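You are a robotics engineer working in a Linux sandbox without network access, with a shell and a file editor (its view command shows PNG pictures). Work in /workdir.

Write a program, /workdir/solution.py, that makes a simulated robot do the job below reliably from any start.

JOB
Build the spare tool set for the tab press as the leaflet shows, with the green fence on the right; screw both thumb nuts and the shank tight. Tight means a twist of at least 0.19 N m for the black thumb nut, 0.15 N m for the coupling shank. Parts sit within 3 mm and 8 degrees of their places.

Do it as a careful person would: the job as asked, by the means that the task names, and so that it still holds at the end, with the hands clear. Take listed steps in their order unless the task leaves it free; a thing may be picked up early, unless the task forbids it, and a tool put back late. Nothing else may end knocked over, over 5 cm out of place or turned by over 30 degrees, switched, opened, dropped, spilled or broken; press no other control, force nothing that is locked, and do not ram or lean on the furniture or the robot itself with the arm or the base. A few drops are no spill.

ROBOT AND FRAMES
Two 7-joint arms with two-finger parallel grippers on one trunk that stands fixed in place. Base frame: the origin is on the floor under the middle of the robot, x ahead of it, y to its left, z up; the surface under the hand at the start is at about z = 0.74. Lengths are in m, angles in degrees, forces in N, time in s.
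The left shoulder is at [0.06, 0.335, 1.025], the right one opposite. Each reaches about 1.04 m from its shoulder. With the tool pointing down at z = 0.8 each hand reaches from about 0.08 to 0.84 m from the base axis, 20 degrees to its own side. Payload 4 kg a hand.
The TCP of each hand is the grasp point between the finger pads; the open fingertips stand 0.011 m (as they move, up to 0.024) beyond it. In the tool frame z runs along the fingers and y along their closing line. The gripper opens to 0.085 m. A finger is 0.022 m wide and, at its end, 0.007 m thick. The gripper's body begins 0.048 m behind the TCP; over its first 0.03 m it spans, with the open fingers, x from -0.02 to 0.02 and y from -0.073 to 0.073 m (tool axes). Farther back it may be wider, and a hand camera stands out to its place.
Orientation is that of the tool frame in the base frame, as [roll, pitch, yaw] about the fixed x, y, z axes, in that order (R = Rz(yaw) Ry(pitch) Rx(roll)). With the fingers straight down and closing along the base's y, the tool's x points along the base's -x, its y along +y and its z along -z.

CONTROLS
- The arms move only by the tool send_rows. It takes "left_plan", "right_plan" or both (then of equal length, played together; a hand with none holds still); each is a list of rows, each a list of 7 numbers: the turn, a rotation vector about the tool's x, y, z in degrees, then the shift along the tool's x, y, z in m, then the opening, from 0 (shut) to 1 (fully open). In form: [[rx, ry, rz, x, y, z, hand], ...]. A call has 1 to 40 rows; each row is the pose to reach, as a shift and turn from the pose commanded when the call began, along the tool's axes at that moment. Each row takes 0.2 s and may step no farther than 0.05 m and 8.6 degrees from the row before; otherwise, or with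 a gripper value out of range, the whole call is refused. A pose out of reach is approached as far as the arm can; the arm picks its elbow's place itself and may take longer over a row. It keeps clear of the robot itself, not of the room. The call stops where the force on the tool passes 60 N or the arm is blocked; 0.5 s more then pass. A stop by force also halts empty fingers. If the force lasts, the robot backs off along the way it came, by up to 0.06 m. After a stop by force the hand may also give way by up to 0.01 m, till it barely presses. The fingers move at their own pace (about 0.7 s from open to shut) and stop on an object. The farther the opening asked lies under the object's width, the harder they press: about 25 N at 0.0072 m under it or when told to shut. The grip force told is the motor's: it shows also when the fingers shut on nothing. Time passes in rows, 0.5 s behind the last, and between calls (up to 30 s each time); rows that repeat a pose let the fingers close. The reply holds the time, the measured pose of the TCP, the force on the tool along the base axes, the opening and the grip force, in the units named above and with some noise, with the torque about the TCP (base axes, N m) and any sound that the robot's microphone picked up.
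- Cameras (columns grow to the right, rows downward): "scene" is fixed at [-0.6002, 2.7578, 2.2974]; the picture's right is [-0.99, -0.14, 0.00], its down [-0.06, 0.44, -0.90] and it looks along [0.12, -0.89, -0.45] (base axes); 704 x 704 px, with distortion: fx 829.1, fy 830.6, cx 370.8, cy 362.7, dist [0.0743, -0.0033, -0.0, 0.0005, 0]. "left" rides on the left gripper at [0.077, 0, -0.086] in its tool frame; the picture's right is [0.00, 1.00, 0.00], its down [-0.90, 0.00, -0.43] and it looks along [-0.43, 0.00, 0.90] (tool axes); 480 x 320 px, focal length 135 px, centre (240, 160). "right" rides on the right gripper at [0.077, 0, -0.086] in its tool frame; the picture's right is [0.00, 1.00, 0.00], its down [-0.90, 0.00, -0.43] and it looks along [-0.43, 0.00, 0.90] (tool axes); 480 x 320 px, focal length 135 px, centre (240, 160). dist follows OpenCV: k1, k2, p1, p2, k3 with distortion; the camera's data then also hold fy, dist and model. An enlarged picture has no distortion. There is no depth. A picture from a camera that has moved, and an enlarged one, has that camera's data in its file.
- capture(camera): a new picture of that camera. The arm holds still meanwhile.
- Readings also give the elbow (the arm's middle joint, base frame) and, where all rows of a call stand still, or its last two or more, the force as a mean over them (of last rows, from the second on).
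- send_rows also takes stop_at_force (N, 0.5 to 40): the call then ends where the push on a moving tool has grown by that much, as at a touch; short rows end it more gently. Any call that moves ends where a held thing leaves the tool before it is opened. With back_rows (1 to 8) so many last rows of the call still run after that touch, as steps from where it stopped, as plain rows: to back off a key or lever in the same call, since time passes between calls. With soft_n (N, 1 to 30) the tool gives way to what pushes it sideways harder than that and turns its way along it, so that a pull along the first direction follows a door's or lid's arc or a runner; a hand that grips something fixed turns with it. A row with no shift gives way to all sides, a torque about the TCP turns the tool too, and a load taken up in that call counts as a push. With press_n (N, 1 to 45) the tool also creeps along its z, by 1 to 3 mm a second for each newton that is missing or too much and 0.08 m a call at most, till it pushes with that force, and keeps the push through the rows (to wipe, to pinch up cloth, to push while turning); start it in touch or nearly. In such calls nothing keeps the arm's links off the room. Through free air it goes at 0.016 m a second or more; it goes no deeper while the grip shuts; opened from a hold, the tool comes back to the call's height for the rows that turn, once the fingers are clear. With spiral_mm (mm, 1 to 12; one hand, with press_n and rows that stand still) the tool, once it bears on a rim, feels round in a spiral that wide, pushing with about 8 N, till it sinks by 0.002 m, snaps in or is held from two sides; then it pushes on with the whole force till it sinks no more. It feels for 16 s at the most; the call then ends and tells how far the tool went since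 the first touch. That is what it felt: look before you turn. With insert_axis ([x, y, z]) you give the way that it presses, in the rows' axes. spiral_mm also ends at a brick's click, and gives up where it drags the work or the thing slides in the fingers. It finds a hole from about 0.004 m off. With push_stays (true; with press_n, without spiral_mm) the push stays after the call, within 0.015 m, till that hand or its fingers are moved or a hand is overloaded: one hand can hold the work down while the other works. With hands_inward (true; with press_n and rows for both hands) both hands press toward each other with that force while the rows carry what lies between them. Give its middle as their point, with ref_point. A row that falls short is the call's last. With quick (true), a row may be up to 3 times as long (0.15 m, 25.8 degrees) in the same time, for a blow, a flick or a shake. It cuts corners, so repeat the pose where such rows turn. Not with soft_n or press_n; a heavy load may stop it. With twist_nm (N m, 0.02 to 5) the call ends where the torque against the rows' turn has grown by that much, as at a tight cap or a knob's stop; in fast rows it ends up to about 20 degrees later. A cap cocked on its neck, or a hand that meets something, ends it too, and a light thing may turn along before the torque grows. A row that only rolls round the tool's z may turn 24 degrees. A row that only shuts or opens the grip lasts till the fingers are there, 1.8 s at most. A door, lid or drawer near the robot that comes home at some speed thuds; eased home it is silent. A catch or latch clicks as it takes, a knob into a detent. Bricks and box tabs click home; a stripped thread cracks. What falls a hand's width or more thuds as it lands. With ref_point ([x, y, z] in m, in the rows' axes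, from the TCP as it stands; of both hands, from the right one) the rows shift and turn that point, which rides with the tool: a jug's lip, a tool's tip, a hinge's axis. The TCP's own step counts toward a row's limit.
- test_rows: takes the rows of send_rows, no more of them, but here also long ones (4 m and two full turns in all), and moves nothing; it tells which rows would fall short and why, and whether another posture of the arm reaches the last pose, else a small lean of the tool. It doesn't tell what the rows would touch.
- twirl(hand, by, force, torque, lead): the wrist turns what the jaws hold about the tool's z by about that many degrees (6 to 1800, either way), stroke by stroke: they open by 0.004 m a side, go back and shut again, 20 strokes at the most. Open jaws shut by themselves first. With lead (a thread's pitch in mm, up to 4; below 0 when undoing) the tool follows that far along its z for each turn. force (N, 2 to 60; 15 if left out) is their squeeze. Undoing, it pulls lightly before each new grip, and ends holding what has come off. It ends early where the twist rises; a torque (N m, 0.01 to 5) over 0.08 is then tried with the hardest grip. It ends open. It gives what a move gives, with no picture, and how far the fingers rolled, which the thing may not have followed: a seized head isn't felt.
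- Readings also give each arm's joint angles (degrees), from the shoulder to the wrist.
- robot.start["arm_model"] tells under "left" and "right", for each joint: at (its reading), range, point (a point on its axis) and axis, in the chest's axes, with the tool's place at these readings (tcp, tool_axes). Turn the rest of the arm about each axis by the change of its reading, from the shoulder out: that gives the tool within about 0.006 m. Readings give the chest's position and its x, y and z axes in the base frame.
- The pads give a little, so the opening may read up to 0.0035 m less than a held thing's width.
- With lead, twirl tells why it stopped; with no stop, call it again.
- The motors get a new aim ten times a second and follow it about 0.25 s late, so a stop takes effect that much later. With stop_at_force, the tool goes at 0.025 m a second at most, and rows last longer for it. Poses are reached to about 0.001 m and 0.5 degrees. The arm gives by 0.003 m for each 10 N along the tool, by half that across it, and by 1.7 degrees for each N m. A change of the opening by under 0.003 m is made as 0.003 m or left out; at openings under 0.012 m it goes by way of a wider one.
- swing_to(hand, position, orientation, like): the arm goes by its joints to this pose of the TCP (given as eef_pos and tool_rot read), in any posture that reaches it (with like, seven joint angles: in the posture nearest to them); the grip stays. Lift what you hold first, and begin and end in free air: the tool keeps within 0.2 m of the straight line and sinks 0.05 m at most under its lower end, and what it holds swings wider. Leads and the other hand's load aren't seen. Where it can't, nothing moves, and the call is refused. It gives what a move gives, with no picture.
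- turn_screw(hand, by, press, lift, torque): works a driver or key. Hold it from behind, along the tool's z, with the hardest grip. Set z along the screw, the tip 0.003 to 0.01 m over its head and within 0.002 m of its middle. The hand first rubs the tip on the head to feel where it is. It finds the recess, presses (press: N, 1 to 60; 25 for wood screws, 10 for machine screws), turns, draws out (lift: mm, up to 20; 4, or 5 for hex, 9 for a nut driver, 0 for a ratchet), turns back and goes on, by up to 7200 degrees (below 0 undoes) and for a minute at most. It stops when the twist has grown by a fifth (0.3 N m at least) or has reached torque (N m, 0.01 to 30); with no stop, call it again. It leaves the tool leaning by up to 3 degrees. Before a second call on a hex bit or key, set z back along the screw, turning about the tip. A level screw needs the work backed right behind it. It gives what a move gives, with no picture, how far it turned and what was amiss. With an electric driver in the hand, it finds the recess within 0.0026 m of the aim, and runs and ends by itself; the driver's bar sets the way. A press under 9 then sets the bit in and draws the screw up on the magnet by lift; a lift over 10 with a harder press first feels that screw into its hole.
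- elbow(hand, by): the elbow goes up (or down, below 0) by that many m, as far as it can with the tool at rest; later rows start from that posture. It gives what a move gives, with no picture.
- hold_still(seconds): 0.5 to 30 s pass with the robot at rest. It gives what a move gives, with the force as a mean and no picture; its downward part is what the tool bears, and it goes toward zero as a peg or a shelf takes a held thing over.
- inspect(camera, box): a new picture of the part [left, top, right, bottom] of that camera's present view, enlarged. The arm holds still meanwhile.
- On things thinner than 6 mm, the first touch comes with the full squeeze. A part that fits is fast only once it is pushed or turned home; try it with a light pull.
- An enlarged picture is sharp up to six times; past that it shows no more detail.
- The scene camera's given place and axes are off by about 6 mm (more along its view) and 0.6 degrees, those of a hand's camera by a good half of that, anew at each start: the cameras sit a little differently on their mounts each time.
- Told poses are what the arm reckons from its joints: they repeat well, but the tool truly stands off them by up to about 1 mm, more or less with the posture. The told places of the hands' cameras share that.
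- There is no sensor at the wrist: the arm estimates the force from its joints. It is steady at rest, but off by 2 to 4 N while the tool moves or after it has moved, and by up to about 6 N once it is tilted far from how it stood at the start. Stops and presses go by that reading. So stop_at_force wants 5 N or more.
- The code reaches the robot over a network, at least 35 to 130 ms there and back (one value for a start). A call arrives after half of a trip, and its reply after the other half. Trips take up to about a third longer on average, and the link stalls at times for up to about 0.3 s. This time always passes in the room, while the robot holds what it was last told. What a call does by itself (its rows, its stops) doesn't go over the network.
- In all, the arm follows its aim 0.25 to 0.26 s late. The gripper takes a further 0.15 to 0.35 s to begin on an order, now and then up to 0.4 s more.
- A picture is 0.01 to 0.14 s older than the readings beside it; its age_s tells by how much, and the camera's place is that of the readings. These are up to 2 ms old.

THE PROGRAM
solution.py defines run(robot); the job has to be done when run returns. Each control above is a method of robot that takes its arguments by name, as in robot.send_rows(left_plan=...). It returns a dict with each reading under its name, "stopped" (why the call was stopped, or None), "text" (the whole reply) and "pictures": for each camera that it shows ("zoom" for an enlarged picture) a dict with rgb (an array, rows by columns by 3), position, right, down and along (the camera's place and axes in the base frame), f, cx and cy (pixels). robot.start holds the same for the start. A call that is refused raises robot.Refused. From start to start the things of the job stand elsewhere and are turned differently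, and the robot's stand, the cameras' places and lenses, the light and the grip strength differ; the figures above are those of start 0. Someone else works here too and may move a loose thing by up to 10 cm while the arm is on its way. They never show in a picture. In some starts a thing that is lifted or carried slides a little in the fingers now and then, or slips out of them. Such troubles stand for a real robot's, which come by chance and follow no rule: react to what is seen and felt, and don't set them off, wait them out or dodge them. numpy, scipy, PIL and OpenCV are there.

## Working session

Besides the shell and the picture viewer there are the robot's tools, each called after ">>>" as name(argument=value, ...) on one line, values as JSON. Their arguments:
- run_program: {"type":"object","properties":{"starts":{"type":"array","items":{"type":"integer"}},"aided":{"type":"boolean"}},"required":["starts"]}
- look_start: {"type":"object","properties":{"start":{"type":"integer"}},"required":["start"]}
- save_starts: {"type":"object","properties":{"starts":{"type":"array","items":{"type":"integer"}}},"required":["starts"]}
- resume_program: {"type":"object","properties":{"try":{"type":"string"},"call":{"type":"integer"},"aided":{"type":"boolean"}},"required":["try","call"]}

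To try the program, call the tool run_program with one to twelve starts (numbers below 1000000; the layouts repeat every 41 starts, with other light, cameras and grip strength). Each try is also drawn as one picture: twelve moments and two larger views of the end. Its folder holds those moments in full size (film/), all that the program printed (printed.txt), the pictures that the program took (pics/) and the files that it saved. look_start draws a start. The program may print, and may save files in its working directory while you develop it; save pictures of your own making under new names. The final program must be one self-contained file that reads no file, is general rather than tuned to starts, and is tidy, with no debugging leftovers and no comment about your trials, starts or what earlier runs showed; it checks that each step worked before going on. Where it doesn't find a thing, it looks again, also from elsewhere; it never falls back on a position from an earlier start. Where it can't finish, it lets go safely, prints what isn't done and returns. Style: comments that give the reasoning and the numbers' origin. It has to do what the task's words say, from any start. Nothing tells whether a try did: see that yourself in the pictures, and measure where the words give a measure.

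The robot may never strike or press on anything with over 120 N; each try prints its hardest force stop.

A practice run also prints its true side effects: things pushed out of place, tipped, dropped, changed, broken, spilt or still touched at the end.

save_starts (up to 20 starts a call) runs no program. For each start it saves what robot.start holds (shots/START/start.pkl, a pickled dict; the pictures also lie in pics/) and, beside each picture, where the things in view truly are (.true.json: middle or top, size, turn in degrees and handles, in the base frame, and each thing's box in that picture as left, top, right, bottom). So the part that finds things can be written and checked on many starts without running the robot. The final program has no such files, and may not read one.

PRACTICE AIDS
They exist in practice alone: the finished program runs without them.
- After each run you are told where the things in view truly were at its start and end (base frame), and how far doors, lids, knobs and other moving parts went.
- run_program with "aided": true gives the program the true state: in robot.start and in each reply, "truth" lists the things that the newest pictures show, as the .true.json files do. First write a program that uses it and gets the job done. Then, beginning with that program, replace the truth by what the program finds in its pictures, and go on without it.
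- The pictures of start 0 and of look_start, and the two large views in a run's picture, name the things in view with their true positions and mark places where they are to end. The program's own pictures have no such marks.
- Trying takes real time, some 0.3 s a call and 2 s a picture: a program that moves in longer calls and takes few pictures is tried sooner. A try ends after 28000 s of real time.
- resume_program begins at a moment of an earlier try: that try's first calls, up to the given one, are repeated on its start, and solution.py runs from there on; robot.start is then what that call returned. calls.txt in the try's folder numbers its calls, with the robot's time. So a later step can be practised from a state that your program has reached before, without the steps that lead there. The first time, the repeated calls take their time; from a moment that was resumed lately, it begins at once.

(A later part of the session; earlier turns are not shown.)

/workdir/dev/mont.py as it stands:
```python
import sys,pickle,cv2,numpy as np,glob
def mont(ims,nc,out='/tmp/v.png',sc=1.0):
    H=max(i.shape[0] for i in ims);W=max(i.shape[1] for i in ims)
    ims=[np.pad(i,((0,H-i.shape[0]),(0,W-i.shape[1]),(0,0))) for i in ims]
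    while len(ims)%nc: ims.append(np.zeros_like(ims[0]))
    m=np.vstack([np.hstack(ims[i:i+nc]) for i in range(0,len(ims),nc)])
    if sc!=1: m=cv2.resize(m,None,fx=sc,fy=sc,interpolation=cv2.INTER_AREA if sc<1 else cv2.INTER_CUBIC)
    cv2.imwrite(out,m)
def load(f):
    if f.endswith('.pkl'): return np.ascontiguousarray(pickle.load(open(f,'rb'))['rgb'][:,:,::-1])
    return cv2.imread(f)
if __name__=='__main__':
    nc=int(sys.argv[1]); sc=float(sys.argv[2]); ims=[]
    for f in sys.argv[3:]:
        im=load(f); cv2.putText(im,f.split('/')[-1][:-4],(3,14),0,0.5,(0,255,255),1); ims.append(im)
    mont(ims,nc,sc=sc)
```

```bash
cd /workdir && cat src/d_parts.py src/e_search.py
```

```text
# ---------------------------------------------------------------------------------------------
# The parts. Sizes were measured in close pictures; order and places are those of the leaflet.
# ---------------------------------------------------------------------------------------------

# A colour is a hue as (red - green, blue - green) / (red + green + blue), the shares of it that occur
# and its greatest brightness (the mat's is 1). Sheen pales a hue; steel takes on some of the mat's.
MAT = ((-0.11, 0.105), (0.8, 1.4), 9)
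GREY = (MAT[0], (0, 0.3), 9)
BLACK = (MAT[0], (0, 0.3), 1.1)
SMOKE = ((-0.035, -0.075), (0.5, 1.4), 1.2)
YELLOW, GREEN, ORANGE, BROWN, RED = ((hue, (0.4, 1.4), 9) for hue in (
    (0.035, -0.24), (-0.165, -0.115), (0.26, -0.16), (0.31, -0.11), (0.42, 0)))

SAME = np.eye(3)
ON_SIDE, ON_END, OVER = turn(X, 90), turn(Y, 90), turn(X, 180)
HALF_TURN = [SAME, turn(Z, 180)]
ROUND = [turn(Z, a) for a in range(0, 360, 15)]
BLOCK, TUBE = (turns + [R @ OVER for R in turns] for turns in (HALF_TURN, ROUND))

# Where the fingers can take a part: the middle between them, their closing line, the width there, and
# how far the fingertips go beyond that middle.
Pinch = collections.namedtuple("Pinch", "middle line width beyond")


class Kind:
    """A kind of part, in the frame in which it is built in.

    alike    the turns that leave it the same
    rests    how it can lie on the mat; the first is how it is laid out
    pinches  the first is the one that has room in the tool set
    """

    def __init__(self, name, shape, tint, alike, rests, pinches):
        self.name, self.shape, self.tint, self.alike = name, shape, tint, alike
        self.rests = [pose((0, 0, TABLE - (shape.points() @ R[2]).min()), R) for R in rests]
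        self.pinches = [Pinch(*pinch) for pinch in pinches]
        self.spread = FLAT                       # how unsure its pose is, given its rest
        self.seeds = [SAME] if len(alike) > 1 else HALF_TURN

    def nearest(self, T, to):
        """Pose T, turned within the part's symmetry so that it is closest to the pose `to`."""
        R = max(self.alike, key=lambda R: np.trace(to[:3, :3].T @ T[:3, :3] @ R))
        if len(self.alike) >= len(ROUND):
            R = R @ turn(Z, -heading(to[:3, :3].T @ T[:3, :3] @ R @ X))
        return T @ pose(R=R)


def bar(name, size, tint, holes, beyond, rests=(SAME, ON_SIDE), **more):
    """A plain block, taken across its width or, when it lies on its side, across its height."""
    pinches = [((0, 0, 0), Y, size[1], beyond), ((0, 0, 0), Z, size[2], 5)]
    return Kind(name, block(*size, holes, **more), tint, BLOCK, rests, pinches)


PINS = ((16, 0), (-16, 0))
BASE = Kind("tool base", base_shape(), GREY, [SAME], [], [])
BASE.rests = [pose((0, 0, TABLE))]
# The fingertips end 1.3 mm or more over the pocket's walls and over whatever a part is laid on.
INSULATOR = Kind("insulator", insulator_shape(), YELLOW, HALF_TURN, (SAME, ON_SIDE, turn(Y, 156)),
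                 [((0, 0, 6), X, 3.7, 3.3), ((0, 0, -8), Y, 23, 4), ((0, 0, -8), X, 76.2, 4)])
ANVIL = bar("anvil", (34.8, 22.8, 15.7), GREY, (), -0.7, (SAME, ON_SIDE, ON_END))
RISER = bar("riser bar", (51.9, 19.8, 11), GREY, PINS, 4)
BED = bar("bed", (156, 58, 10), BROWN, itertools.product((58, -58), (16, -16)), 1.5, [SAME], radius=3.55)
STOP = bar("end stop", (56, 24.8, 8), BLACK, PINS, 2.6)
FENCE = bar("side fence", (56, 24.8, 8), GREEN, PINS, 2.6)
CLAMP = bar("slotted clamp", (50, 19, 7), ORANGE, [(0, 0)], 2.1, slot=16)
NUT = Kind("thumb nut", nut_shape(), BLACK, ROUND, (SAME, OVER, ON_SIDE), [((0, 0, 1.5), Y, 24.9, 5)])
SLEEVE = Kind("sleeve", tube(10, 5.4, 45), RED, TUBE, (SAME, ON_SIDE), [((0, 0, 9), Y, 20, 9)])
RAM = Kind("ram plate", ram_shape(), GREY, [SAME], (SAME, ON_SIDE, turn(X, -90), turn(X, 150)),
           [((0, 0, 0), Y, 27.8, 7), ((20, 0, 0), Z, 13.6, 7)])
SHANK = Kind("shank", shank_shape(), GREY, ROUND, (ON_SIDE, SAME, OVER), [((0, 0, 3), Y, 24.4, 8)])
# The guard is taken off its middle, so that the finger behind it misses the shank.
GUARD = Kind("guard", block(86, 3.8, 50), SMOKE, BLOCK, (SAME, ON_SIDE), [((27, 0, 16), Y, 3.8, 9)])
GUARD.rests[0][2, 3] += 4                        # it stands in a holder
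RAM.spread = FREE                                # it lies on a cradle, on other parts or tipped over
RAM.seeds = [R @ turn(X, a) for R in HALF_TURN for a in (20, 0, -22, -45, -68)]
SHANK.seeds = ROUND[::2]                         # it mirrors the mat, so its outline tells little

# A step: the part, its place in the base's frame, and from how high over that place it has to come
# straight down (the pocket's walls, the pins, the posts or the brackets).
Step = collections.namedtuple("Step", "kind place drop")
ACROSS = turn(Z, 90)
STEPS = [Step(kind, pose((x, y, z), R), drop) for kind, xs, y, z, R, drop in (
    (INSULATOR, [0], 36, 26, SAME, 11),
    (ANVIL, [-20.7, 20.7], 36, 29, SAME, 15),    # 0.7 outward: the walls have a lead-in, the fin has none
    (RISER, [-58, 58], -14, 21.5, ACROSS, 44),
    (BED, [0], -14, 32, SAME, 33),
    (STOP, [-58], -14, 41, ACROSS, 23),
    (FENCE, [58], -14, 41, ACROSS, 23),
    (CLAMP, [-58, 58], -14, 48.5, ACROSS, 15),
    (NUT, [-58, 58], -30, 59, SAME, 8),
    (SLEEVE, [-64, 64], 36, 38.5, SAME, 68),
    (RAM, [0], 36, 68, SAME, 23),
    (SHANK, [0], 36, 91, SAME, 8.5),
    (GUARD, [0], 16.7, 78, SAME, 22)) for x in xs]


# ---------------------------------------------------------------------------------------------
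# Search: colour proposes places on the mat, the fit of the edges decides
# ---------------------------------------------------------------------------------------------

CELL = 1.5                                      # of the maps, in mm
BENCH = (200, -480, 900, 480)                   # the part of the table that is searched


def grid(area, cell=CELL):
    return np.stack(np.meshgrid(np.arange(area[0], area[2], cell), np.arange(area[1], area[3], cell)), -1)


def plan_view(views, xy, z, tint):
    """How much each view shows that colour at the points xy of a level plane; NaN where it can't tell."""
    points = np.dstack([xy, np.full(xy.shape[:2], z)])
    return np.array([sample(view.likeness(tint), view.project(points), np.nan) for view in views])


def footprint(shape, R, size):
    """The shape from above as a mask of the maps' cells, about its origin."""
    mask = np.zeros((2 * size + 1, 2 * size + 1), np.uint8)
    for corners in shape.corners:
        outline = (((corners @ R.T)[:, :2] / CELL + size) * 16).astype(np.int32)
        cv2.fillConvexPoly(mask, cv2.convexHull(outline), 1, shift=4)
    return mask


def proposals(kind, rest, views, area, most):
    """Poses where the part's footprint is filled with its colour and the ground around it is not."""
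    body = apply(rest, kind.shape.corners[0])[:, 2]
    xy = grid(area)
    heights = np.arange(body.max() - 1, body.min(), -14)
    seen = np.vstack([plan_view(views, xy, z, kind.tint) for z in heights])
    mean = np.nansum(seen, 0) / np.maximum(np.isfinite(seen).sum(0), 1)
    colour = (mean + np.nan_to_num(np.fmin.reduce(seen, 0))).astype(np.float32) / 2
    radius = norm(apply(rest, kind.shape.points())[:, :2]).max()
    yaws = np.linspace(0, 180, int(radius * 0.7), endpoint=False)     # the ends move 4.5 mm a step
    scores = []
    for yaw in yaws:
        inside = footprint(kind.shape, turn(Z, yaw) @ rest[:3, :3], int(radius / CELL) + 5)
        ring = cv2.dilate(inside, np.ones((7, 7), np.uint8)) - inside
        scores.append(cv2.filter2D(colour, -1, inside / inside.sum() - ring / ring.sum()))
    best, which = np.max(scores, 0), np.argmax(scores, 0)
    peaks = np.argwhere((best == cv2.dilate(best, np.ones((9, 9), np.uint8))) & (best > 0.1))
    peaks = sorted(map(tuple, peaks), key=lambda peak: -best[peak])[:most]
    return [pose((*xy[peak], 0), turn(Z, yaws[which[peak]])) @ rest for peak in peaks]


def plainness(kind, T, views, others=()):
    """How much of what shows of the part's main body has its colour and no edge that it shouldn't have."""
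    corners = apply(T, kind.shape.corners[0])
    mixes = np.random.default_rng(0).dirichlet(np.full(len(corners), 2 / len(corners)), 300)
    values = [np.zeros(10)]
    for view in views:
        points = mixes @ corners
        uv = view.project(points[view.shows(points, others)])
        edges = view.outline(kind.shape, T)[1]
        if len(uv) and len(edges):
            uv = uv[norm(uv[:, None] - edges).min(1) > max(2.5, 1.5 * view.scale(T[:3, 3]))][None]
        if uv.size and len(edges):
            here = sample(view.image, uv)
            change = sum(contrast(sample(view.image, uv + d) - sample(view.image, uv - d)) for d in np.eye(2))
            smooth = np.exp(-(change / (here.mean(-1) + 25) / 0.2) ** 2)
            values.append(np.nan_to_num(sample(view.likeness(kind.tint), uv) ** 0.5 * smooth)[0])
    return float(np.concatenate(values).mean())


def merit(kind, T, views, others=()):
    """How well the views bear out that the part lies at T, from 0 to 1."""
    return agreement(kind.shape, T, views, others) * plainness(kind, T, views, others) ** 0.5


def search(kind, views, rests, others=()):
    """Finds parts of that kind that lie in one of the rests, apart from the other (shape, pose)s.
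    Returns (merit, pose)s, best first."""
    found = []
    for rest in rests:
        for T in proposals(kind, rest, views, BENCH, 14):
            if any(shape.holds(apply(inv(at), T[:3, 3]), 2) for shape, at in others):
                continue
            near = sorted((view for view in views if view.shows(T[None, :3, 3])[0]),
                          key=lambda view: norm(view.camera[:3, 3] - T[:3, 3]))[:4]
            around = [other for other in others if norm(other[1][:3, 3] - T[:3, 3]) < 160]
            seeds = [pose(T[:3, 3], turn(Z, heading(T[:3, 0])) @ R @ rest[:3, :3]) for R in kind.seeds]
            rough = [fit(kind.shape, seed, near[:3], kind.spread, (6, 4, 3, 2)) for seed in seeds]
            T, _ = fit(kind.shape, max(rough, key=lambda r: r[1])[0], near, kind.spread, (2, 1.5, 1, 1), around)
            found.append((merit(kind, T, near, around), T))
    return sorted(found, key=lambda f: -f[0])
```

```bash
cd /workdir && cat src/f_arm.py src/g_bench.py
```

```text
# ---------------------------------------------------------------------------------------------
# An arm with its hand and camera
# ---------------------------------------------------------------------------------------------

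UPPER_ARM, FOREARM, HAND = 420.8, 314.3, 309.5   # from the arm model; the hand from the wrist to the TCP
STRETCH = 729                                    # shoulder to wrist, 6 mm short of a straight arm
OPEN = 85.0
CLEAR = TABLE + 125                              # things travel this high: the finished set is 105 tall


@functools.lru_cache(None)
def hand_points(width):
    """Points on the faces of the hand, in the tool's frame, from pictures by the other hand."""
    tip, pad, boxes = tip_depth(width), width / 2, []
    for side in (1, -1):
        boxes += [(2.5, (-11, 11), (side * pad, side * (pad + 7)), (tip - 38, tip)),
                  (3, (-10, 10), (side * (pad + 7), side * (pad + 13)), (tip - 42, tip - 6)),
                  (5, (-15, 15), (side * pad, side * (pad + 29)), (tip - 60, tip - 42))]
    links = min(74, pad + 54)
    boxes += [(6, (-20, 20), (-links + 14, links - 14), (-100, -48)), (6, (-12, 12), (-links, links), (-95, -58)),
              (8, (-56, 38), (-38, 38), (-200, -82)), (8, (38, 100), (-22, 22), (-125, -78)),   # body, camera
              (12, (-47, 82), (-47, 47), (-330, -125))]
    points = []
    for gap, *sides in boxes:
        axes = [np.linspace(a, b, int(abs(b - a) / gap) + 2) for a, b in sides]
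        box = np.stack(np.meshgrid(*axes, indexing="ij"), -1)
        inner = np.zeros(box.shape[:3], bool)
        inner[1:-1, 1:-1, 1:-1] = True
        points.append(box[~inner])
    return np.vstack(points)


class Arm:
    def __init__(self, robot, name, side):
        self.robot, self.name, self.side = robot, name, side
        start = robot.start
        joint = np.array(start["arm_model"][name]["point"][1])
        self.shoulder = 1000 * (start["chest position"] + joint @ np.array(start["chest axes"]))
        self.focal = start["pictures"][name]["f"]
        self.mount = MOUNT.copy()
        self.reply = start
        self.aim = self.pose                     # the commanded pose, which rows start from
        self.adrift = False                      # after a touch, the commanded pose is known only roughly
        self.opening = OPEN
        self.load = None                         # the held part's shape and its pose in the tool's frame
        self.parked = False
        self.base = None                         # as this arm sees it; the arms disagree by up to 2 mm

    @property
    def pose(self):
        R = Rotation.from_euler("xyz", self.reply[self.name + "_tool_rot"], degrees=True).as_matrix()
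        return pose(1000 * np.array(self.reply[self.name + "_eef_pos"]), R)

    @property
    def width(self):
        return 1000 * self.reply[self.name + "_gripper_width"]

    def wrist(self, T):
        return T[:3, 3] - HAND * T[:3, 2] - self.shoulder

    def attitude(self, T):
        """The tool's lean from straight down and its roll. The roll is counted on through the
        range of the last joint, which ends where the camera points back at the shoulder."""
        lean, out = swing(-Z, T[:3, 2]), heading(self.wrist(T))
        roll = heading(turn(-lean) @ T[:3, :3] @ -X)
        return np.r_[lean, out + (roll - out) % 360]

    def strain(self, T):
        """How awkward the pose is with the elbow up: near 0 if it's easy, infinite if out of reach."""
        wrist = self.wrist(T)
        far, hinge = norm(wrist), unit(np.cross(Z, wrist))
        if not 290 < far <= STRETCH or T[1, 3] * self.side < -260:
            return np.inf
        bend = np.degrees(np.arccos((far ** 2 + FOREARM ** 2 - UPPER_ARM ** 2) / (2 * far * FOREARM)))
        forearm = turn(hinge, bend) @ unit(wrist)
        R = np.array([np.cross(hinge, forearm), hinge, forearm]) @ T[:3, :3]
        sign = np.copysign(1, R[0, 2])
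        twist, flex = heading(sign * R[:, 2]), angle_between(forearm, T[:3, 2])
        last = heading(sign * R[2] * (1, -1, 0))
        roll = 180 + heading(wrist) - self.attitude(T)[3]
        if flex > 110 or max(abs(last), abs(roll)) > 155 or abs(last - roll) > 120:    # limits: 117 and 175
            return np.inf
        return (max(0, far - 680) / 50 + max(0, abs(last) - 110) / 45 + (twist / 60) ** 2 + max(0, 25 - flex) / 15
                + max(0, -T[1, 3] * self.side) / 150)

    def within_reach(self, T):
        """The pose, leaning about the TCP as far as the arm needs."""
        while norm(self.wrist(T)) > STRETCH + 1 and T[2, 2] < 0:
            towards = swing(T[:3, 2], T[:3, 3] - self.shoulder)
            T = pose(T[:3, 3], turn(unit(towards), 0.25) @ T[:3, :3])
        return T

    def call(self, control, **arguments):
        self.parked = False
        self.reply = getattr(self.robot, control)(**arguments)
        return self.reply["stopped"]

    def play(self, poses, **options):
        """Goes through the poses, one a row. Returns why it was stopped, or None."""
        while poses:
            rows, before = [], np.zeros(3)
            for T in poses[:40]:
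                step = inv(self.aim) @ T
                turned = turn_of(step[:3, :3])
                if rows and norm(turned - before) > 8.5:     # a row's limit; a new call counts from 0 again
                    break
                rows.append([*turned.tolist(), *(step[:3, 3] / 1000).tolist(), float(self.opening / OPEN)])
                before = turned
            stopped = self.call("send_rows", **{self.name + "_plan": rows}, **options)
            if stopped or "press_n" in options:
                self.aim, self.adrift = self.pose, True
                return stopped
            self.aim, poses = poses[len(rows) - 1], poses[len(rows):]
        return None

    def move(self, *goals):
        """Goes through the goals in straight lines, in free air."""
        path = [self.aim]
        for goal in goals:
            a, b = np.r_[path[-1][:3, 3], self.attitude(path[-1])], np.r_[goal[:3, 3], self.attitude(goal)]
            for q in np.linspace(a, b, int(max(norm((b - a)[:3]) / 6, norm((b - a)[3:]))) + 2)[1:]:
                path.append(self.within_reach(pose(q[:3], turn(q[3:6]) @ turn(Z, q[6]) @ DOWN)))
        rows = path[:1]
        for T, following in zip(path[1:], path[2:]):
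            if np.any(np.greater(distance(rows[-1], following), (45, 8.2))):
                rows.append(T)
        stopped = self.play(rows[1:] + path[-1:] * 2)
        if stopped:
            raise Trouble(f"the {self.name} arm was {stopped}")

    def raised(self, T):
        """The pose, high enough for the hand and its load to pass over everything on the bench."""
        points = hand_points(round(self.opening))
        if self.load:
            points = np.vstack([points, apply(self.load[1], self.load[0].points())])
        return shifted(T, Z * max(0, CLEAR - apply(T, points)[:, 2].min()))

    def travel(self, goal):
        """Goes up, across and down to the goal."""
        if self.adrift:
            self.move(self.raised(self.aim))
            self.swing(self.pose, self.reply[self.name + "_joint angles"])
        self.move(self.raised(self.aim), self.raised(goal), goal)

    def swing(self, goal, joints):
        """Unlike rows, this commands a pose outright, so the aim is known exactly afterwards."""
        angles = Rotation.from_matrix(goal[:3, :3]).as_euler("xyz", degrees=True)
        self.adrift = bool(self.call("swing_to", hand=self.name, position=(goal[:3, 3] / 1000).tolist(),
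                                     orientation=angles.tolist(), like=list(joints)))
        self.aim = self.pose if self.adrift else goal

    def feel(self, shift, force, slow=()):
        """Goes straight on till it meets that force. Rows are short at the distances `slow`, where a touch
        is likely, since the arm stops 0.25 s late. Returns how far it went."""
        start, length, ways = self.aim, norm(shift), [0]
        while ways[-1] < length:
            ways.append(min(length, ways[-1] + (1.5 if any(-6 < ways[-1] - s < 2 for s in slow) else 5)))
        stopped = self.play([shifted(start, unit(shift) * way) for way in ways[1:]], stop_at_force=force)
        went = (self.pose - start)[:3, 3] @ unit(shift)
        if stopped:
            self.aim = shifted(start, unit(shift) * went)            # a stop leaves the aim on the rows' line
        return went

    def grip(self, opening):
        self.opening = float(np.clip(opening, 0, OPEN))
        return self.play([self.aim] * 3)

    def park(self):
        """Goes to its own side, out of the other arm's way, and into a posture with the elbow up."""
        if self.parked:
            return
        goal = pose((330, 520 * self.side, 1000), turn(Z, 200 * self.side) @ DOWN)
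        self.move(shifted(self.aim, Z * max(0, TABLE + 220 - self.aim[2, 3])))     # a swing may sink by 50
        self.swing(goal, (-35, 10, 0, 110, 0, 60, 0))
        self.parked = True

    def look(self, points=None, box=(0, 0, 480, 320)):
        """An enlarged picture of the points, or of that box of the camera's view."""
        if points is not None:
            q = apply(inv(self.pose @ self.mount), points)
            uv = (self.focal * q[:, :2] / np.maximum(q[:, 2:], 1) + SIZE / 2).clip(0, SIZE)
            half = SIZE / 2 * max(1 / 6, *(np.ptp(uv, axis=0) / SIZE))      # it's sharp up to six times
            middle = ((uv.min(0) + uv.max(0)) / 2).clip(half, SIZE - half)
            box = np.r_[middle - half, middle + half].clip(0, np.tile(SIZE, 2)).tolist()
        picture = self.robot.inspect(camera=self.name, box=list(box))["pictures"]["zoom"]
        return View(picture, self.pose[:3, 3], self.width, self.mount)


# ---------------------------------------------------------------------------------------------
# What is where on the bench, and how to take hold of it
# ---------------------------------------------------------------------------------------------

class Part:
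    def __init__(self, kind, T):
        self.kind, self.T = kind, T


def cells(points, cell=CELL):
    """The rows and columns of a map of the bench that lie under the points."""
    index = np.round((points[..., :2].clip(BENCH[:2], np.array(BENCH[2:]) - 2 * cell) - BENCH[:2]) / cell).astype(int)
    return index[..., 1], index[..., 0]


def grown(heights, radius):
    return cv2.dilate(heights, cv2.getStructuringElement(cv2.MORPH_ELLIPSE, (2 * radius + 1,) * 2))


def height_map(things, cell=CELL):
    """How high the (shape, pose)s stand over the mat."""
    heights = np.zeros(grid(BENCH, cell).shape[:2], np.float32)
    solids = [apply(T, corners) for shape, T in things for corners in shape.corners]
    for corners in sorted(solids, key=lambda corners: corners[:, 2].max()):
        outline = ((corners[:, :2] - BENCH[:2]) / cell * 16).astype(np.int32)
        cv2.fillConvexPoly(heights, cv2.convexHull(outline), float(corners[:, 2].max() - TABLE), shift=4)
    return heights


def clutter_map(views, things):
    """How high things other than the known ones may stand: as high as no view sees the mat through them."""
    xy = grid(BENCH)
    heights, standing = np.zeros(xy.shape[:2], np.float32), True
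    for z in range(3, 64, 10):
        standing = standing & ~(plan_view(views, xy, TABLE + z, MAT) > 0.4).any(0)
        heights[cv2.morphologyEx(standing.astype(np.uint8), cv2.MORPH_OPEN, np.ones((3, 3))) > 0] = z + 5
    # What is wide and higher still is taken to lean away as the leaflets do, at 58 degrees.
    slope = 30 + 1.6 * CELL * cv2.distanceTransform((heights > 0).astype(np.uint8), cv2.DIST_L2, 5)
    heights = np.where(standing, slope, np.minimum(heights, slope))
    for shape, T in things:
        # Under a part that is off the mat there is its holder: in nobody's way, but no free ground either.
        near = grown(height_map([(shape, T)]), 5) > 0
        heights[near] = heights[near].clip(max=float(apply(T, shape.points())[:, 2].min() > TABLE + 2.5))
    return heights


class Room:
    """Tells how close the hand comes to the table, the known things and the clutter."""

    def __init__(self, things, clutter):
        known = height_map(things, 1.0)
        self.tight, self.wide, self.clutter = grown(known, 1), grown(known, 5), grown(clutter, 1)

    def cost(self, T, opening):
        """0 with room to spare, 10 or more if the hand would touch something known."""
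        points = apply(T, hand_points(round(opening)))
        fine, over = cells(points, 1.0), points[:, 2] - TABLE
        touching = np.count_nonzero(self.tight[fine] > over - 0.6)
        return (10 * (touching > 0) + 0.3 * np.sqrt(touching) + 0.1 * np.sqrt(np.count_nonzero(self.wide[fine] > over))
                + 0.25 * np.sqrt(np.count_nonzero(self.clutter[cells(points)] > over + 2)))


# A grasp: the pinch, the tool's pose in the part's frame, that pose once the pads have brought the part
# into line with them, and whether the part can be built in as it is then held.
Grasp = collections.namedtuple("Grasp", "pinch tool settled final")
STEEPEST = 62                                    # at more of a lean the wrist comes near the table


def lean_of(T):
    return angle_between(T[:3, 2], -Z)


def backed(T, way):
    return shifted(T, -way * T[:3, 2])


def grasps(kind, T):
    """The ways to take a part that lies at T, each with what speaks against it."""
    found = {}
    for pinch, R, sign, tilt in itertools.product(kind.pinches, kind.alike, (1, -1), range(0, 360, 15)):
        line = sign * pinch.line
        along = turn(line, tilt) @ (X if line[2] else -Z)
        tool = pose(R=R) @ pose(pinch.middle, np.array([np.cross(line, along), line, along]).T)
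        if lean_of(T @ tool) <= STEEPEST and abs((T @ tool)[2, 1]) < 0.8:
            key, final = (pinch.width, *tool.round(2).ravel() + 0), tilt == 0 and pinch is kind.pinches[0]
            if final or key not in found:
                found[key] = pinch, tool, final
    for pinch, middle, final in found.values():
        tip, half = tip_depth(pinch.width), pinch.width / 2 + 8
        # The hand may also lean across the pads: to reach farther, or to keep a finger off the table.
        for skew in (0, 6, -6, 12, -12, 18, -18, 24, -24) if abs((T @ middle)[2, 1]) < 0.1 or kind is RAM else [0]:
            tool = middle @ pose(R=turn(X, skew))
            corners = apply(T @ tool, [(x, y, pinch.beyond) for x in (-11, 11) for y in (-half, half)])
            short = max(0, TABLE + 1.2 - corners[:, 2].min()) / max(0.3, -(T @ tool)[2, 2])
            if short < max(1, pinch.beyond + 3.5) and lean_of(T @ tool) <= STEEPEST:
                depth = tip - pinch.beyond + short
                cost = (lean_of(T @ tool) / 40) ** 2 + (3 + abs(skew) / 3 if skew else 0) + short / 8
                yield cost, Grasp(pinch, backed(tool, depth), backed(middle, depth), final)


def openings(pinch):
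    return [min(OPEN, pinch.width + spare) for spare in (14, 7)]


def ways_to_take(arms, part, room):
    """The (cost, arm, grasp, opening)s with which an arm can take the part, best first."""
    ways = []
    for cost, grasp in grasps(part.kind, part.T):
        T = part.T @ grasp.tool
        strains = [max(arm.strain(T), arm.strain(shifted(T, 30 * Z)), arm.strain(backed(T, 30))) for arm in arms]
        hand = apply(grasp.settled, hand_points(round(grasp.pinch.width + 3)))
        if min(strains) < np.inf and not part.kind.shape.holds(hand).any():
            crowding, opening = min((room.cost(T, o) + 0.5 * i, o) for i, o in enumerate(openings(grasp.pinch)))
            ways += [(cost + crowding + strain, arm, grasp, opening) for arm, strain in zip(arms, strains)
                     if strain < np.inf]
    return sorted(ways, key=lambda way: way[0])


def way_to_build(arm, grasp, step, base, room):
    """The cost and the tool's pose for building the part in, as the grasp holds it."""
    best = np.inf, None
    for R in step.kind.alike if grasp.final else ():
        T = base @ step.place @ pose(R=R) @ grasp.settled
        if lean_of(T) < 5:
            cost = max(arm.strain(T), arm.strain(shifted(T, (step.drop + 10) * Z)))
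            if cost < best[0]:
                # Some places are so narrow that the maps can't tell; there this only picks the best turn.
                best = min(best, (cost + room.cost(T, grasp.pinch.width + 4) / 4, T), key=lambda b: b[0])
    return best


def free_spots(kind, things, clutter):
    """A few level poses on the mat, in front of both arms, around which the part would have room."""
    taken = (height_map(things) > 0) | (clutter > 0)
    space = CELL * cv2.distanceTransform((~taken).astype(np.uint8), cv2.DIST_L2, 5)
    outline, spots = kind.shape.points() * (1, 1, 0), []
    outline = np.vstack([outline, outline * 0.5, outline * (0, 1, 0)])
    for xy in grid((290, -260, 660, 261), 20).reshape(-1, 2):
        for yaw in range(0, 180, 30):
            spot = pose((*xy, 0), turn(Z, yaw))
            spots.append((min(space[cells(apply(spot, outline))].min(), 55) - norm(xy - (450, 0)) / 20, spot))
    chosen = []
    for _, spot in sorted(spots, key=lambda s: -s[0])[:400]:
        if len(chosen) < 14 and all(np.any(np.greater(distance(spot, other), (70, 20))) for other in chosen):
            chosen.append(spot)
    return chosen + [spot @ pose(R=turn(Z, 180)) for spot in chosen]


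def uprightness(kind, T):
    """By how many degrees a part that lies at T has to be turned up to be built in."""
    return min(angle_between(T[:3, :3] @ R @ Z, Z) for R in kind.alike)
```

```bash
cd /workdir && cat src/h_job.py; cat dev/tail.py; cat dev/lg.sh; cat dev/off.py
```

```text
# ---------------------------------------------------------------------------------------------
# The job
# ---------------------------------------------------------------------------------------------

class Lost(Trouble):
    """A thing isn't where it was thought to be."""


def around(shape, T, margin):
    """The corners of a box round the shape."""
    points = shape.points()
    return apply(T, list(itertools.product(*zip(points.min(0) - margin, points.max(0) + margin))))


class Job:
    def __init__(self, robot):
        self.arms = [Arm(robot, "left", 1), Arm(robot, "right", -1)]
        self.base = None
        self.built = []                          # the steps that are done
        self.loose = []                          # the parts that lie about
        self.clutter = None

    def assembly(self):
        return [(BASE.shape, self.base)] + [(step.kind.shape, self.base @ step.place) for step in self.built]

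    def things(self, but=None):
        return self.assembly() + [(part.kind.shape, part.T) for part in self.loose if part is not but]

    def use(self, arm):
        for other in self.arms:
            if other is not arm:
                other.park()

    # ---- Looking ----

    def survey(self):
        """Looks the bench over with both hands, and finds the base and the parts that are still needed."""
        views = []
        for arm in sorted(self.arms, key=lambda arm: arm.parked):
            self.use(arm)
            for x, y in [(x, 310) for x in (370, 500, 630, 730)] + [(x, 100) for x in (730, 630, 500, 370)]:
                # The camera is on the far side and 300 mm up; the box is what the fingers leave free.
                camera = pose((x, y * arm.side, TABLE + 300), turn(Y, -8) @ turn(Z, 180) @ DOWN)
                arm.travel(camera @ pose(-MOUNT[:3, 3]))
                views.append(arm.look(box=(120, 8, 360, 168)))
        if self.base is None:
            _, self.base = max(search(BASE, views, BASE.rests), key=lambda found: found[0], default=(0, None))
            for arm in sorted(self.arms, key=lambda arm: arm.parked):
                self.calibrate(arm)
        self.take_stock(views)

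    def calibrate(self, arm):
        """The told mounts are a few mm off; pictures of the base from all round give the true one."""
        self.use(arm)
        away = (self.base[:3, 3] - arm.shoulder) * (1, 1, 0)
        frame = pose(self.base[:3, 3] - unit(away) * max(0, norm(away) - 600), turn(Z, heading(away)))
        views = []
        for place, lean, roll in (((-60, 0, 190), (0, 0, 0), 180), ((30, 0, 140), (0, 0, 0), 100),
                                  ((0, -30, 150), (0, -18, 0), 45), ((0, 50, 150), (-20, 0, 0), 150),
                                  ((0, -50, 150), (20, 0, 0), 220), ((0, 0, 140), (0, 0, 0), 300)):
            arm.travel(arm.raised(frame @ pose(place, turn(lean) @ turn(Z, roll) @ DOWN)))
            views.append(arm.look(apply(self.base, list(itertools.product((-92, 92), (-67, 67), (0, 15))))))
        self.base, share = calibrate(BASE.shape, self.base, views)
        arm.base = self.base
        if share < 0.45:
            raise Trouble("the base isn't seen well enough")

    def take_stock(self, views):
        needed = collections.Counter(step.kind for step in STEPS[len(self.built):])
        found = []
        for kind, count in needed.items():
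            these = search(kind, views, kind.rests[:1], self.assembly())
            if sum(score > 0.35 for score, _ in these) < count:
                these += search(kind, views, kind.rests[1:], self.assembly())
            found += [(score, Part(kind, T)) for score, T in these if score > 0.12]
        self.loose = []
        for _, part in sorted(found, key=lambda f: -f[0]):
            taken = any(other.kind.shape.holds(apply(inv(other.T), part.T[:3, 3]), 1)
                        or part.kind.shape.holds(apply(inv(part.T), other.T[:3, 3]), 1) for other in self.loose)
            if needed[part.kind] and not taken:
                needed[part.kind] -= 1
                self.loose.append(part)
        self.clutter = clutter_map(views, self.things())

    def see_held(self, arm, kind, guesses):
        """Measures how the part sits in the hand."""
        if arm.width < 2:
            raise Lost(f"the {kind.name} has slipped out")
        view = arm.look(around(kind.shape, arm.pose @ guesses[0], 8))
        axes = view.tool[:3, :3]

        def best(starts, spread, reaches):
            return max((fit(kind.shape, view.tool @ G, [view], spread, reaches, (), axes) for G in starts),
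                       key=lambda result: result[1])

        # One picture tells depth and tilt poorly, so the part is taken not to have slid unless that fits worse.
        T, share = best(guesses, (2, 0.6, 0.4, 0.2, 0.2, 1), (2.5, 2, 1.5, 1, 0.7, 0.5, 0.5))
        slides = [pose((0, 0, z)) @ pose(G[:3, 3], turn(Y, a) @ G[:3, :3])
                  for G in guesses for z in (0, 5) for a in (0, -12, 12)]
        slid, better = best(slides, (8, 0.8, 8, 2, 20, 2), (5, 4, 3, 2, 1.5, 1, 0.7, 0.5, 0.5))
        if better > share + 0.08:
            T, share = slid, better
        if share < 0.3:
            raise Lost(f"the {kind.name} isn't seen in the hand")
        arm.load = kind.shape, inv(view.tool) @ T

    def see_base(self, arm, near, others=()):
        """Measures the base with the same camera, in the same posture, as the part that is to go on it."""
        points = apply(self.base, (near[:3, 3] * (1, 1, 0) + list(itertools.product((-70, 70), (-70, 70), (15, 50))))
                       .clip((-90, -65, 0), (90, 65, 90)))
        view = arm.look(points)
        self.base = arm.base
        T, share = fit(BASE.shape, self.base, [view], (1, 1, 0.3, 0.05, 0.05, 1), (3, 2, 1.5, 1, 0.7, 0.5, 0.5),
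                       self.assembly()[1:] + list(others))
        if share < 0.35:
            raise Lost("the base isn't where it was")
        self.base = arm.base = T
        return view

    # ---- Planning ----

    def plan(self, step):
        """Gives the part, the arm, the grasp, the opening, and the part's pose on the mat if it has to
        be put down on the way: to turn it up, to bring it into reach, or to change hands."""
        parts = [part for part in self.loose if part.kind is step.kind]
        if not parts:
            raise Lost(f"no {step.kind.name} is found")
        set_room = Room(self.assembly(), self.clutter * 0)
        options, ways = [], {}
        for part in parts:
            ways[part] = ways_to_take(self.arms, part, Room(self.things(part), self.clutter))
            for cost, arm, grasp, opening in [way for way in ways[part] if way[2].final][:12]:
                more, goal = way_to_build(arm, grasp, step, self.base, set_room)
                options.append((cost + more + 0.5 * arm.parked, part, arm, grasp, opening, goal, False))
        if min((option[0] for option in options), default=np.inf) > 7:
            for part in parts:
                options += self.detours(part, ways[part], step, set_room)
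        best = min(options, key=lambda option: option[0], default=[np.inf])
        if best[0] == np.inf:
            raise Trouble(f"no way is found to take the {step.kind.name}")
        return best[1:]

    def detours(self, part, ways, step, set_room):
        kind, options = part.kind, []
        room, spots = Room(self.things(part), self.clutter), free_spots(kind, self.things(part), self.clutter)
        builds = {}
        for cost, grasp in grasps(kind, kind.rests[0] if kind is not SHANK else kind.rests[1]):
            if grasp.final and cost < 1:
                builds[len(builds)] = grasp, [way_to_build(arm, grasp, step, self.base, set_room)[0]
                                              for arm in self.arms]

        @functools.lru_cache(None)
        def onward(spot, rest):
            T = spots[spot] @ kind.rests[rest]
            if uprightness(kind, T) > 1:
                return 10 + uprightness(kind, T) / 10
            return min((arm.strain(T @ grasp.tool) + cost for grasp, costs in builds.values()
                        for arm, cost in zip(self.arms, costs)), default=np.inf)

        seen = collections.Counter()
        for cost, arm, grasp, opening in ways:
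            key = arm, grasp.pinch.width, *np.round((part.T @ grasp.settled)[2, :3], 1) + 0
            seen[key] += 1
            if seen[key] > 1 or cost > ways[0][0] + 6:
                continue
            holds = {(rest, *np.round((T @ pose(R=R) @ grasp.settled)[2], 1) + 0): T @ pose(R=R) @ grasp.settled
                     for rest, T in enumerate(kind.rests) for R in kind.alike}
            for (rest, *_), hold in holds.items():
                if lean_of(hold) <= STEEPEST and abs(hold[2, 1]) < 0.2:
                    for spot in range(len(spots)):
                        T = spots[spot] @ hold
                        more = max(arm.strain(T), arm.strain(backed(T, 30))) + (lean_of(T) / 40) ** 2
                        if more < np.inf:
                            options.append((cost + more + 3 + onward(spot, rest) + spot % 14 / 10,
                                            part, arm, grasp, opening, T, True))
        best = []
        for cost, *rest in sorted(options, key=lambda option: option[0]):
            if best and cost > min(b[0] for b in best):
                break
            best.append((cost + room.cost(rest[4], rest[3]), *rest))
        return best

    # ---- Handling ----

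    def pick(self, part, arm, grasp, opening):
        kind, views = part.kind, []
        self.use(arm)
        arm.opening = opening
        arm.travel(arm.raised(backed(part.T @ grasp.tool, 30)))
        for back in (30, 0):
            # The second look, from close by, also tells whether the part still lies there.
            views.append(arm.look(around(kind.shape, part.T, 12)))
            others = self.things(part)
            part.T, _ = fit(kind.shape, part.T, views, kind.spread, (6, 4, 3, 2, 1.5, 1, 0.7, 0.5), others)
            if merit(kind, part.T, views[-1:], others) < 0.2:
                raise Lost(f"the {kind.name} isn't where it was")
            goal = backed(part.T @ grasp.tool, back)
            arm.move(shifted(goal, Z * (arm.aim[2, 3] - goal[2, 3])) if back else backed(goal, 30))
            way = (goal - arm.aim)[:3, 3]
            if arm.feel(way, 10, () if back else [32]) < norm(way) - 3:
                arm.move(shifted(arm.aim, -unit(way) * 20))
                raise Lost(f"the fingers met something on their way to the {kind.name}")
        guesses = [inv(arm.pose) @ part.T]
        if distance(grasp.tool, grasp.settled)[1] > 1:
            guesses.insert(0, inv(grasp.settled))
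        else:
            guesses[0][1, 3] = inv(grasp.settled)[1, 3]              # the fingers centre it
        arm.grip(0)
        arm.load = kind.shape, guesses[0]
        if not max(2, grasp.pinch.width - 4.5) < arm.width < grasp.pinch.width + 6:
            raise Lost(f"the fingers shut on {arm.width:.0f} mm, not on the {kind.name}")
        self.loose.remove(part)
        arm.feel(25 * Z, 25)
        return guesses

    def let_go(self, arm, opening):
        arm.grip(opening)
        arm.load = None
        arm.feel(-25 * arm.aim[:3, 2], 15)

    def put_down(self, arm, kind, goal, grasp, opening, guesses):
        arm.travel(shifted(goal, 25 * Z))
        self.see_held(arm, kind, guesses)
        T = goal @ inv(grasp.settled)
        T = kind.nearest(T, arm.pose @ arm.load[1])
        arm.move(shifted(T @ inv(arm.load[1]), 10 * Z))
        arm.feel(-16 * Z, 6, [10, 14])
        self.loose.append(Part(kind, T))
        self.let_go(arm, opening)

    def build_in(self, arm, step, goal, grasp, guesses):
        kind = step.kind
        arm.travel(shifted(goal, (step.drop + 12) * Z))
        for attempt in range(4):
            self.see_held(arm, kind, guesses)
            held = arm.pose @ arm.load[1]
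            self.see_base(arm, step.place, [(kind.shape, held)])
            goal = kind.nearest(self.base @ step.place, held) @ inv(arm.load[1])
            if self.lower(arm, step, goal):
                break
            arm.feel(Z * (goal[2, 3] + step.drop + 12 - arm.pose[2, 3]), 25)
            arm.travel(shifted(goal, (step.drop + 12) * Z))
            guesses = [arm.load[1]]
        else:
            raise Trouble(f"the {kind.name} doesn't go down")
        if kind in (NUT, SHANK):
            self.screw(arm, step, goal)
        self.let_go(arm, grasp.pinch.width + 3.6)
        arm.move(shifted(arm.aim, 30 * Z))
        view = arm.look(around(kind.shape, self.base @ step.place, 15))
        T, share = fit(kind.shape, kind.nearest(self.base @ step.place, held), [view], (3, 3, 1, 1, 1, 3),
                       (2, 1.5, 1, 0.7, 0.5), self.assembly())
        self.checked = inv(self.base @ step.place) @ kind.nearest(T, self.base @ step.place), share
        self.built.append(step)

    def lower(self, arm, step, goal):
        """Brings the held part straight down to its seat. Tells whether it got there."""
        way = step.drop + 3
        arm.move(shifted(goal, way * Z))
        arm.feel(-(way + 4) * Z, 8, [3, way, way + 4])
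        if step.kind in (NUT, SHANK):
            return True
        if arm.pose[2, 3] > goal[2, 3] + 2:
            if not arm.play([arm.aim] * 2, press_n=10, spiral_mm=3):
                return False
            arm.feel((goal[2, 3] - 4 - arm.pose[2, 3]) * Z, 12, [0])
        return arm.pose[2, 3] < goal[2, 3] + 2

    def screw(self, arm, step, goal):
        for _ in range(8):
            arm.call("twirl", hand=arm.name, by=540, torque=0.3, lead=1.25)
            arm.aim, arm.adrift = arm.pose, True
            arm.look(around(step.kind.shape, self.base @ step.place, 15))
            if arm.reply["stopped"] or arm.pose[2, 3] < goal[2, 3] - 1.5:
                break

    def do(self, step):
        for _ in range(6):
            try:
                part, arm, grasp, opening, goal, detour = self.plan(step)
                guesses = self.pick(part, arm, grasp, opening)
                if detour:
                    self.put_down(arm, part.kind, goal, grasp, opening, guesses)
                else:
                    return self.build_in(arm, step, goal, grasp, guesses)
            except Lost as trouble:
                print(trouble)
                for arm in self.arms:
                    if arm.load:
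                        self.let_go(arm, OPEN)
                self.survey()
        raise Trouble("too many tries")


def run(robot):
    job = Job(robot)
    try:
        job.survey()
        for step in STEPS:
            job.do(step)
    except Trouble as trouble:
        print("Not done:", trouble)
    for arm in job.arms:
        arm.park()


# ======== development only ========
import pickle, time, traceback, os, sys
_L = open('log.txt', 'w'); _t0 = time.time(); _n = [0]; _job = [None]
np.set_printoptions(suppress=True, linewidth=200, precision=2)
def LOG(*a): print(*a, file=_L, flush=True)
def _p6(T): return np.r_[T[:3, 3], turn_of(T[:3, :3])].round(2)
_call = Arm.call
def call(self, control, **kw):
    t = time.time(); r = _call(self, control, **kw); n = self.name; _n[0] += 1; R = self.reply
    rows = kw.get(n + '_plan'); o = {k: v for k, v in kw.items() if k not in (n + '_plan', 'hand', 'position', 'orientation', 'like')}
    LOG(f"  #{_n[0]} t={R['time_s']} ({time.time()-t:.1f}s) {n[0]} {control if not rows else len(rows)} {o or ''} p={self.pose[:3,3].round(1)} att={self.attitude(self.pose).round(0)} w={self.width:.1f} F={R[n+'_wrist_force']} Mz={R[n+'_moment'][2]}" + (f" q={[round(x) for x in R[n+'_joint angles']]}" if (r and 'as much as' not in r) or DEV.get('q') else ''), ('STOP ' + (r[:14] if 'as much as' in r else r[:260])) if r else '')
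    extra = [l for l in R['text'].split('\n') if not l.startswith(('time_s', 'left_', 'right_', 'chest', 'stopped in', 'truth')) and 'joints allow' not in l]
    if extra: LOG('     |', ' | '.join(extra)[:600])
    return r
Arm.call = call
_views = []
_look = Arm.look
def look(self, points=None, box=(0, 0, 480, 320)):
    insp = self.robot.inspect; keep = {}
    class R:
        def inspect(s, **kw): keep['r'] = insp(**kw); return keep['r']
    robot, self.robot = self.robot, R()
    try: v = _look(self, points, box)
    finally: self.robot = robot
    _n[0] += 1; z = keep['r']['pictures']['zoom']; v.rgb = z['rgb']; v.n = _n[0]
    pickle.dump(dict(z, tcp=self.pose[:3, 3], w=self.width, hand=self.name, mount=self.mount.copy()), open(f'v{_n[0]:03d}.pkl', 'wb'))
    return v
Arm.look = look
def _draw(v, items, others=()):
    im = np.ascontiguousarray(v.rgb[:, :, ::-1]).copy()
    for shape, T in items:
        _, uv, n = v.outline(shape, T, others)
        if not len(uv): continue
        o, st = v.edges_near(uv, n, 3)
        for u, oo, s in zip(uv, o, st): cv2.circle(im, tuple((u * 16).astype(int)), 8, (0, 255, 0) if abs(oo) < 1.5 and s > 0.04 else (0, 0, 255), -1, cv2.LINE_AA, 4)
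    return im
_fit = fit; _best = {}
def fit(shape, T, views, spread, reaches=(4, 3, 2, 1.5, 1, 0.7, 0.5, 0.5), others=(), axes=np.eye(3)):
    U, share = _fit(shape, T, views, spread, reaches, others, axes)
    if len(views) == 1 and reaches[-1] < 0.8:
        v = views[0]; key = (v.n, id(shape))
        if share > _best.get(key, -1):
            _best[key] = share; im = _draw(v, [(shape, U)], others); cv2.putText(im, f'      {share:.2f}', (3, 14), 0, 0.5, (0, 255, 255), 1); cv2.imwrite(f'f{v.n:03d}.jpg', im)
            LOG(f'    fit v{v.n} {share:.2f} moved', np.r_[(U - T)[:3, 3] @ axes, turn_of(U[:3, :3] @ T[:3, :3].T) @ axes], 'spread', spread[2])
    return U, share
_merit = merit
def merit(kind, T, views, others=()):
    m = _merit(kind, T, views, others)
    if len(views) == 1 and views[0].n == _n[0] and sys._getframe(1).f_code.co_name != 'search':
        v = views[0]; im = _draw(v, [(kind.shape, T)], others); cv2.putText(im, f'      m {m:.2f}', (3, 30), 0, 0.5, (0, 255, 255), 1); cv2.imwrite(f'f{v.n:03d}.jpg', im); LOG(f'    merit v{v.n} {kind.name} {m:.2f} at {T[:3,3].round(1)} up {uprightness(kind, T):.0f}')
    return m
def _wrap(name, show):
    f = getattr(Job, name)
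    def g(self, *a, **k):
        t = time.time(); _job[0] = self
        try: r = f(self, *a, **k)
        except Trouble as e: LOG(f'TROUBLE in {name}:', type(e).__name__, e); raise
        LOG(f'{name} [{time.time()-t:.0f}s]', show(self, a, r)); return r
    setattr(Job, name, g)
_wrap('calibrate', lambda s, a, r: f'{a[0].name} base {_p6(s.base)} mount {_p6(inv(MOUNT) @ a[0].mount)}')
_wrap('take_stock', lambda s, a, r: '\n' + '\n'.join(f'   {p.kind.name} {p.T[:3,3].round(0)} yaw {heading(p.T[:3,0]):.0f} up {uprightness(p.kind, p.T):.0f}' for p in s.loose))
_wrap('plan', lambda s, a, r: f'=== {a[0].kind.name} {a[0].place[:3,3]}: from {r[0].T[:3,3].round(0)} {r[1].name} att {r[1].attitude(r[0].T @ r[2].tool).round(0)} skew {distance(r[2].tool, r[2].settled)[1]:.0f} open {r[3]:.0f} to {r[4][:3,3].round(0)} {r[1].attitude(r[4]).round(0)} detour={r[5]}')
_wrap('see_held', lambda s, a, r: f'{a[1].name} vs guess (tool axes) {(a[0].load[1] - a[2][0])[:3,3]} {turn_of(a[0].load[1][:3,:3] @ a[2][0][:3,:3].T)}')
_wrap('see_base', lambda s, a, r: _p6(s.base))
_wrap('build_in', lambda s, a, r: f'RESULT {a[1].kind.name} {_p6(s.checked[0])} {s.checked[1]:.2f}')
_wrap('lower', lambda s, a, r: f'{r} off {(a[0].pose - a[2])[:3,3]}')
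def _state():
    j = _job[0]; kinds = [k for k in globals().values() if isinstance(k, Kind)]
    return dict(base=j.base, built=len(j.built), loose=[(p.kind.name, p.T) for p in j.loose], clutter=j.clutter, mounts=[a.mount for a in j.arms], aims=[a.aim for a in j.arms], parked=[a.parked for a in j.arms], openings=[a.opening for a in j.arms], n=_n[0], adrift=[a.adrift for a in j.arms], bases=[a.base for a in j.arms], replies=[{k: v for k, v in a.reply.items() if k != 'pictures'} for a in j.arms], shoulders=[a.shoulder for a in j.arms])
_do = Job.do
def do(self, step):
    _job[0] = self; pickle.dump(_state(), open(f'state{len(self.built):02d}.pk', 'wb')); LOG(f'STEP {len(self.built)} after call {_n[0]}')
    if len(self.built) >= DEV.get('stop', 99): raise Trouble('dev stop')
    return _do(self, step)
Job.do = do
_run = run
def _resume(robot):
    st = pickle.load(open(DEV['state'], 'rb')); kinds = {k.name: k for k in globals().values() if isinstance(k, Kind)}
    class Rb: start = pickle.load(open('/workdir/shots/0/start.pkl', 'rb'))
    j = _job[0] = Job(Rb); j.base = st['base']; j.built = STEPS[:st['built']]; j.loose = [Part(kinds[n], T) for n, T in st['loose']]; j.clutter = st['clutter']; _n[0] = st['n']
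    for i, a in enumerate(j.arms):
        a.robot = robot; a.mount[:] = st['mounts'][i]; a.aim = st['aims'][i]; a.parked = st['parked'][i]; a.opening = st['openings'][i]; a.adrift = st['adrift'][i]; a.base = st['bases'][i]; a.reply = st['replies'][i]; a.shoulder = st['shoulders'][i]
    if 'experiment' in globals(): return experiment(j, robot)
    try:
        for step in STEPS[st['built']:]: j.do(step)
    except Trouble as e: print('Not done:', e)
    for a in j.arms: a.park()
def run(robot):
    try: (_resume if 'state' in DEV else _run)(robot)
    except Exception: LOG(traceback.format_exc()); print('CRASH', traceback.format_exc()[-300:])
    LOG(f'END real {time.time()-_t0:.0f}s built', len(_job[0].built) if _job[0] else None); print('built', len(_job[0].built) if _job[0] else None)
#!/bin/bash
# lg.sh RUN START [from-regex to-regex [maxlines]] ; without range: summary
f=/workdir/runs/$1_start$2/log.txt
if [ -z "$3" ]; then grep -h "^plan\|^lower.*False\|RESULT\|TROUBLE\|END\|Trace\|Error\|heard" $f | cut -c1-150 | sed 's/  */ /g' | head -${N:-70}
else sed -n "/$3/,/$4/p" $f | grep -v "att=\[ *-\?0\. *-8\. *0\. 180" | cut -c1-${W:-190} | sed 's/  */ /g' | head -${5:-45}; fi
# offline helpers: execs the src files into this namespace
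import glob,pickle,sys,time
for f in sorted(glob.glob('/workdir/src/*.py')): exec(compile(open(f).read(),f,'exec'))
sys.path.insert(0,'/workdir/dev')
from mont import mont
np.set_printoptions(suppress=True,linewidth=180,precision=2)
def load_data(s,run='010'):
    d=pickle.load(open(f'/workdir/runs/{run}_start{s}/data.pkl','rb')); M={h:MOUNT.copy() for h in('left','right')}; V=[]
    for z in d['views']:
        v=View(z,np.array(z['tcp'])*1000,z['w']*1000,M[z['hand']]); v.tag=z['tag']; v.hand=z['hand']; v.rgb=z['rgb']; V.append(v)
    truth={(t['name'],tuple(t['centre'])):t for t in d['truth']+sum([z.get('truth') or [] for z in d['views']],[])}
    return V,list(truth.values()),M
def draw(v,items,sc=1,others=()):
    im=cv2.resize(np.ascontiguousarray(v.rgb[:,:,::-1]),None,fx=sc,fy=sc,interpolation=cv2.INTER_CUBIC)
    for shape,T in items:
        _,uv,n=v.outline(shape,T,others)
        if not len(uv): continue
        o,st=v.edges_near(uv,n,3)
        for u,oo,s in zip(uv,o,st): cv2.circle(im,tuple(((u+0.5)*sc*16-8).astype(int)),10,(0,255,0) if abs(oo)<1.2 and s>0.04 else (0,0,255),-1,cv2.LINE_AA,4)
    return im
def calibrated(s):
    V,truth,M=load_data(s); t=[t for t in truth if t['name']=='tool base'][0]; B0=pose([t['centre'][0]*1000,t['centre'][1]*1000,740],turn(Z,t['yaw'])); out={}
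    for h in M: out[h]=calibrate(base_shape(),B0,[v for v in V if v.hand==h and v.tag=='calib'])
    return V,truth,M,B0,out
def cached(s):
    V,truth,M=load_data(s); M0,B=pickle.load(open('/workdir/dev/calib.pk','rb'))[s]
    for h in M: M[h][:]=M0[h]
    return V,truth,B
import os,re
def survey_views(run,s,first=0):
    d=f'/workdir/runs/{run}_start{s}'; st=pickle.load(open(d+'/state00.pk','rb')); M=dict(zip(('left','right'),st['mounts'])); V=[]
    for f in sorted(glob.glob(d+'/v*.pkl'),key=lambda f:int(re.findall(r'v(\d+)',f)[-1])):
        n=int(re.findall(r'v(\d+)',f)[-1])
        if n<first: continue
        z=pickle.load(open(f,'rb')); v=View(z,z['tcp'],z['w'],M[z['hand']]); v.rgb=z['rgb']; v.n=n; v.hand=z['hand']; V.append(v)
        if len(V)==16: break
    return V,st
def one_view(run,s,n):
    z=pickle.load(open(f'/workdir/runs/{run}_start{s}/v{n:03d}.pkl','rb')); v=View(z,z['tcp'],z['w'],z['mount']); v.rgb=z['rgb']; v.n=n; v.hand=z['hand']; return v
def truth_of(s):
    out={}
    for f in glob.glob(f'/workdir/shots/{s%41}/**/*.true.json',recursive=True):
        import json; j=json.load(open(f)); j=j if isinstance(j,list) else j.get('things',j)
        for t in j: out[t['name'],tuple(t['centre'])]=t
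    return list(out.values())
class Rb: start=pickle.load(open('/workdir/shots/0/start.pkl','rb'))
```

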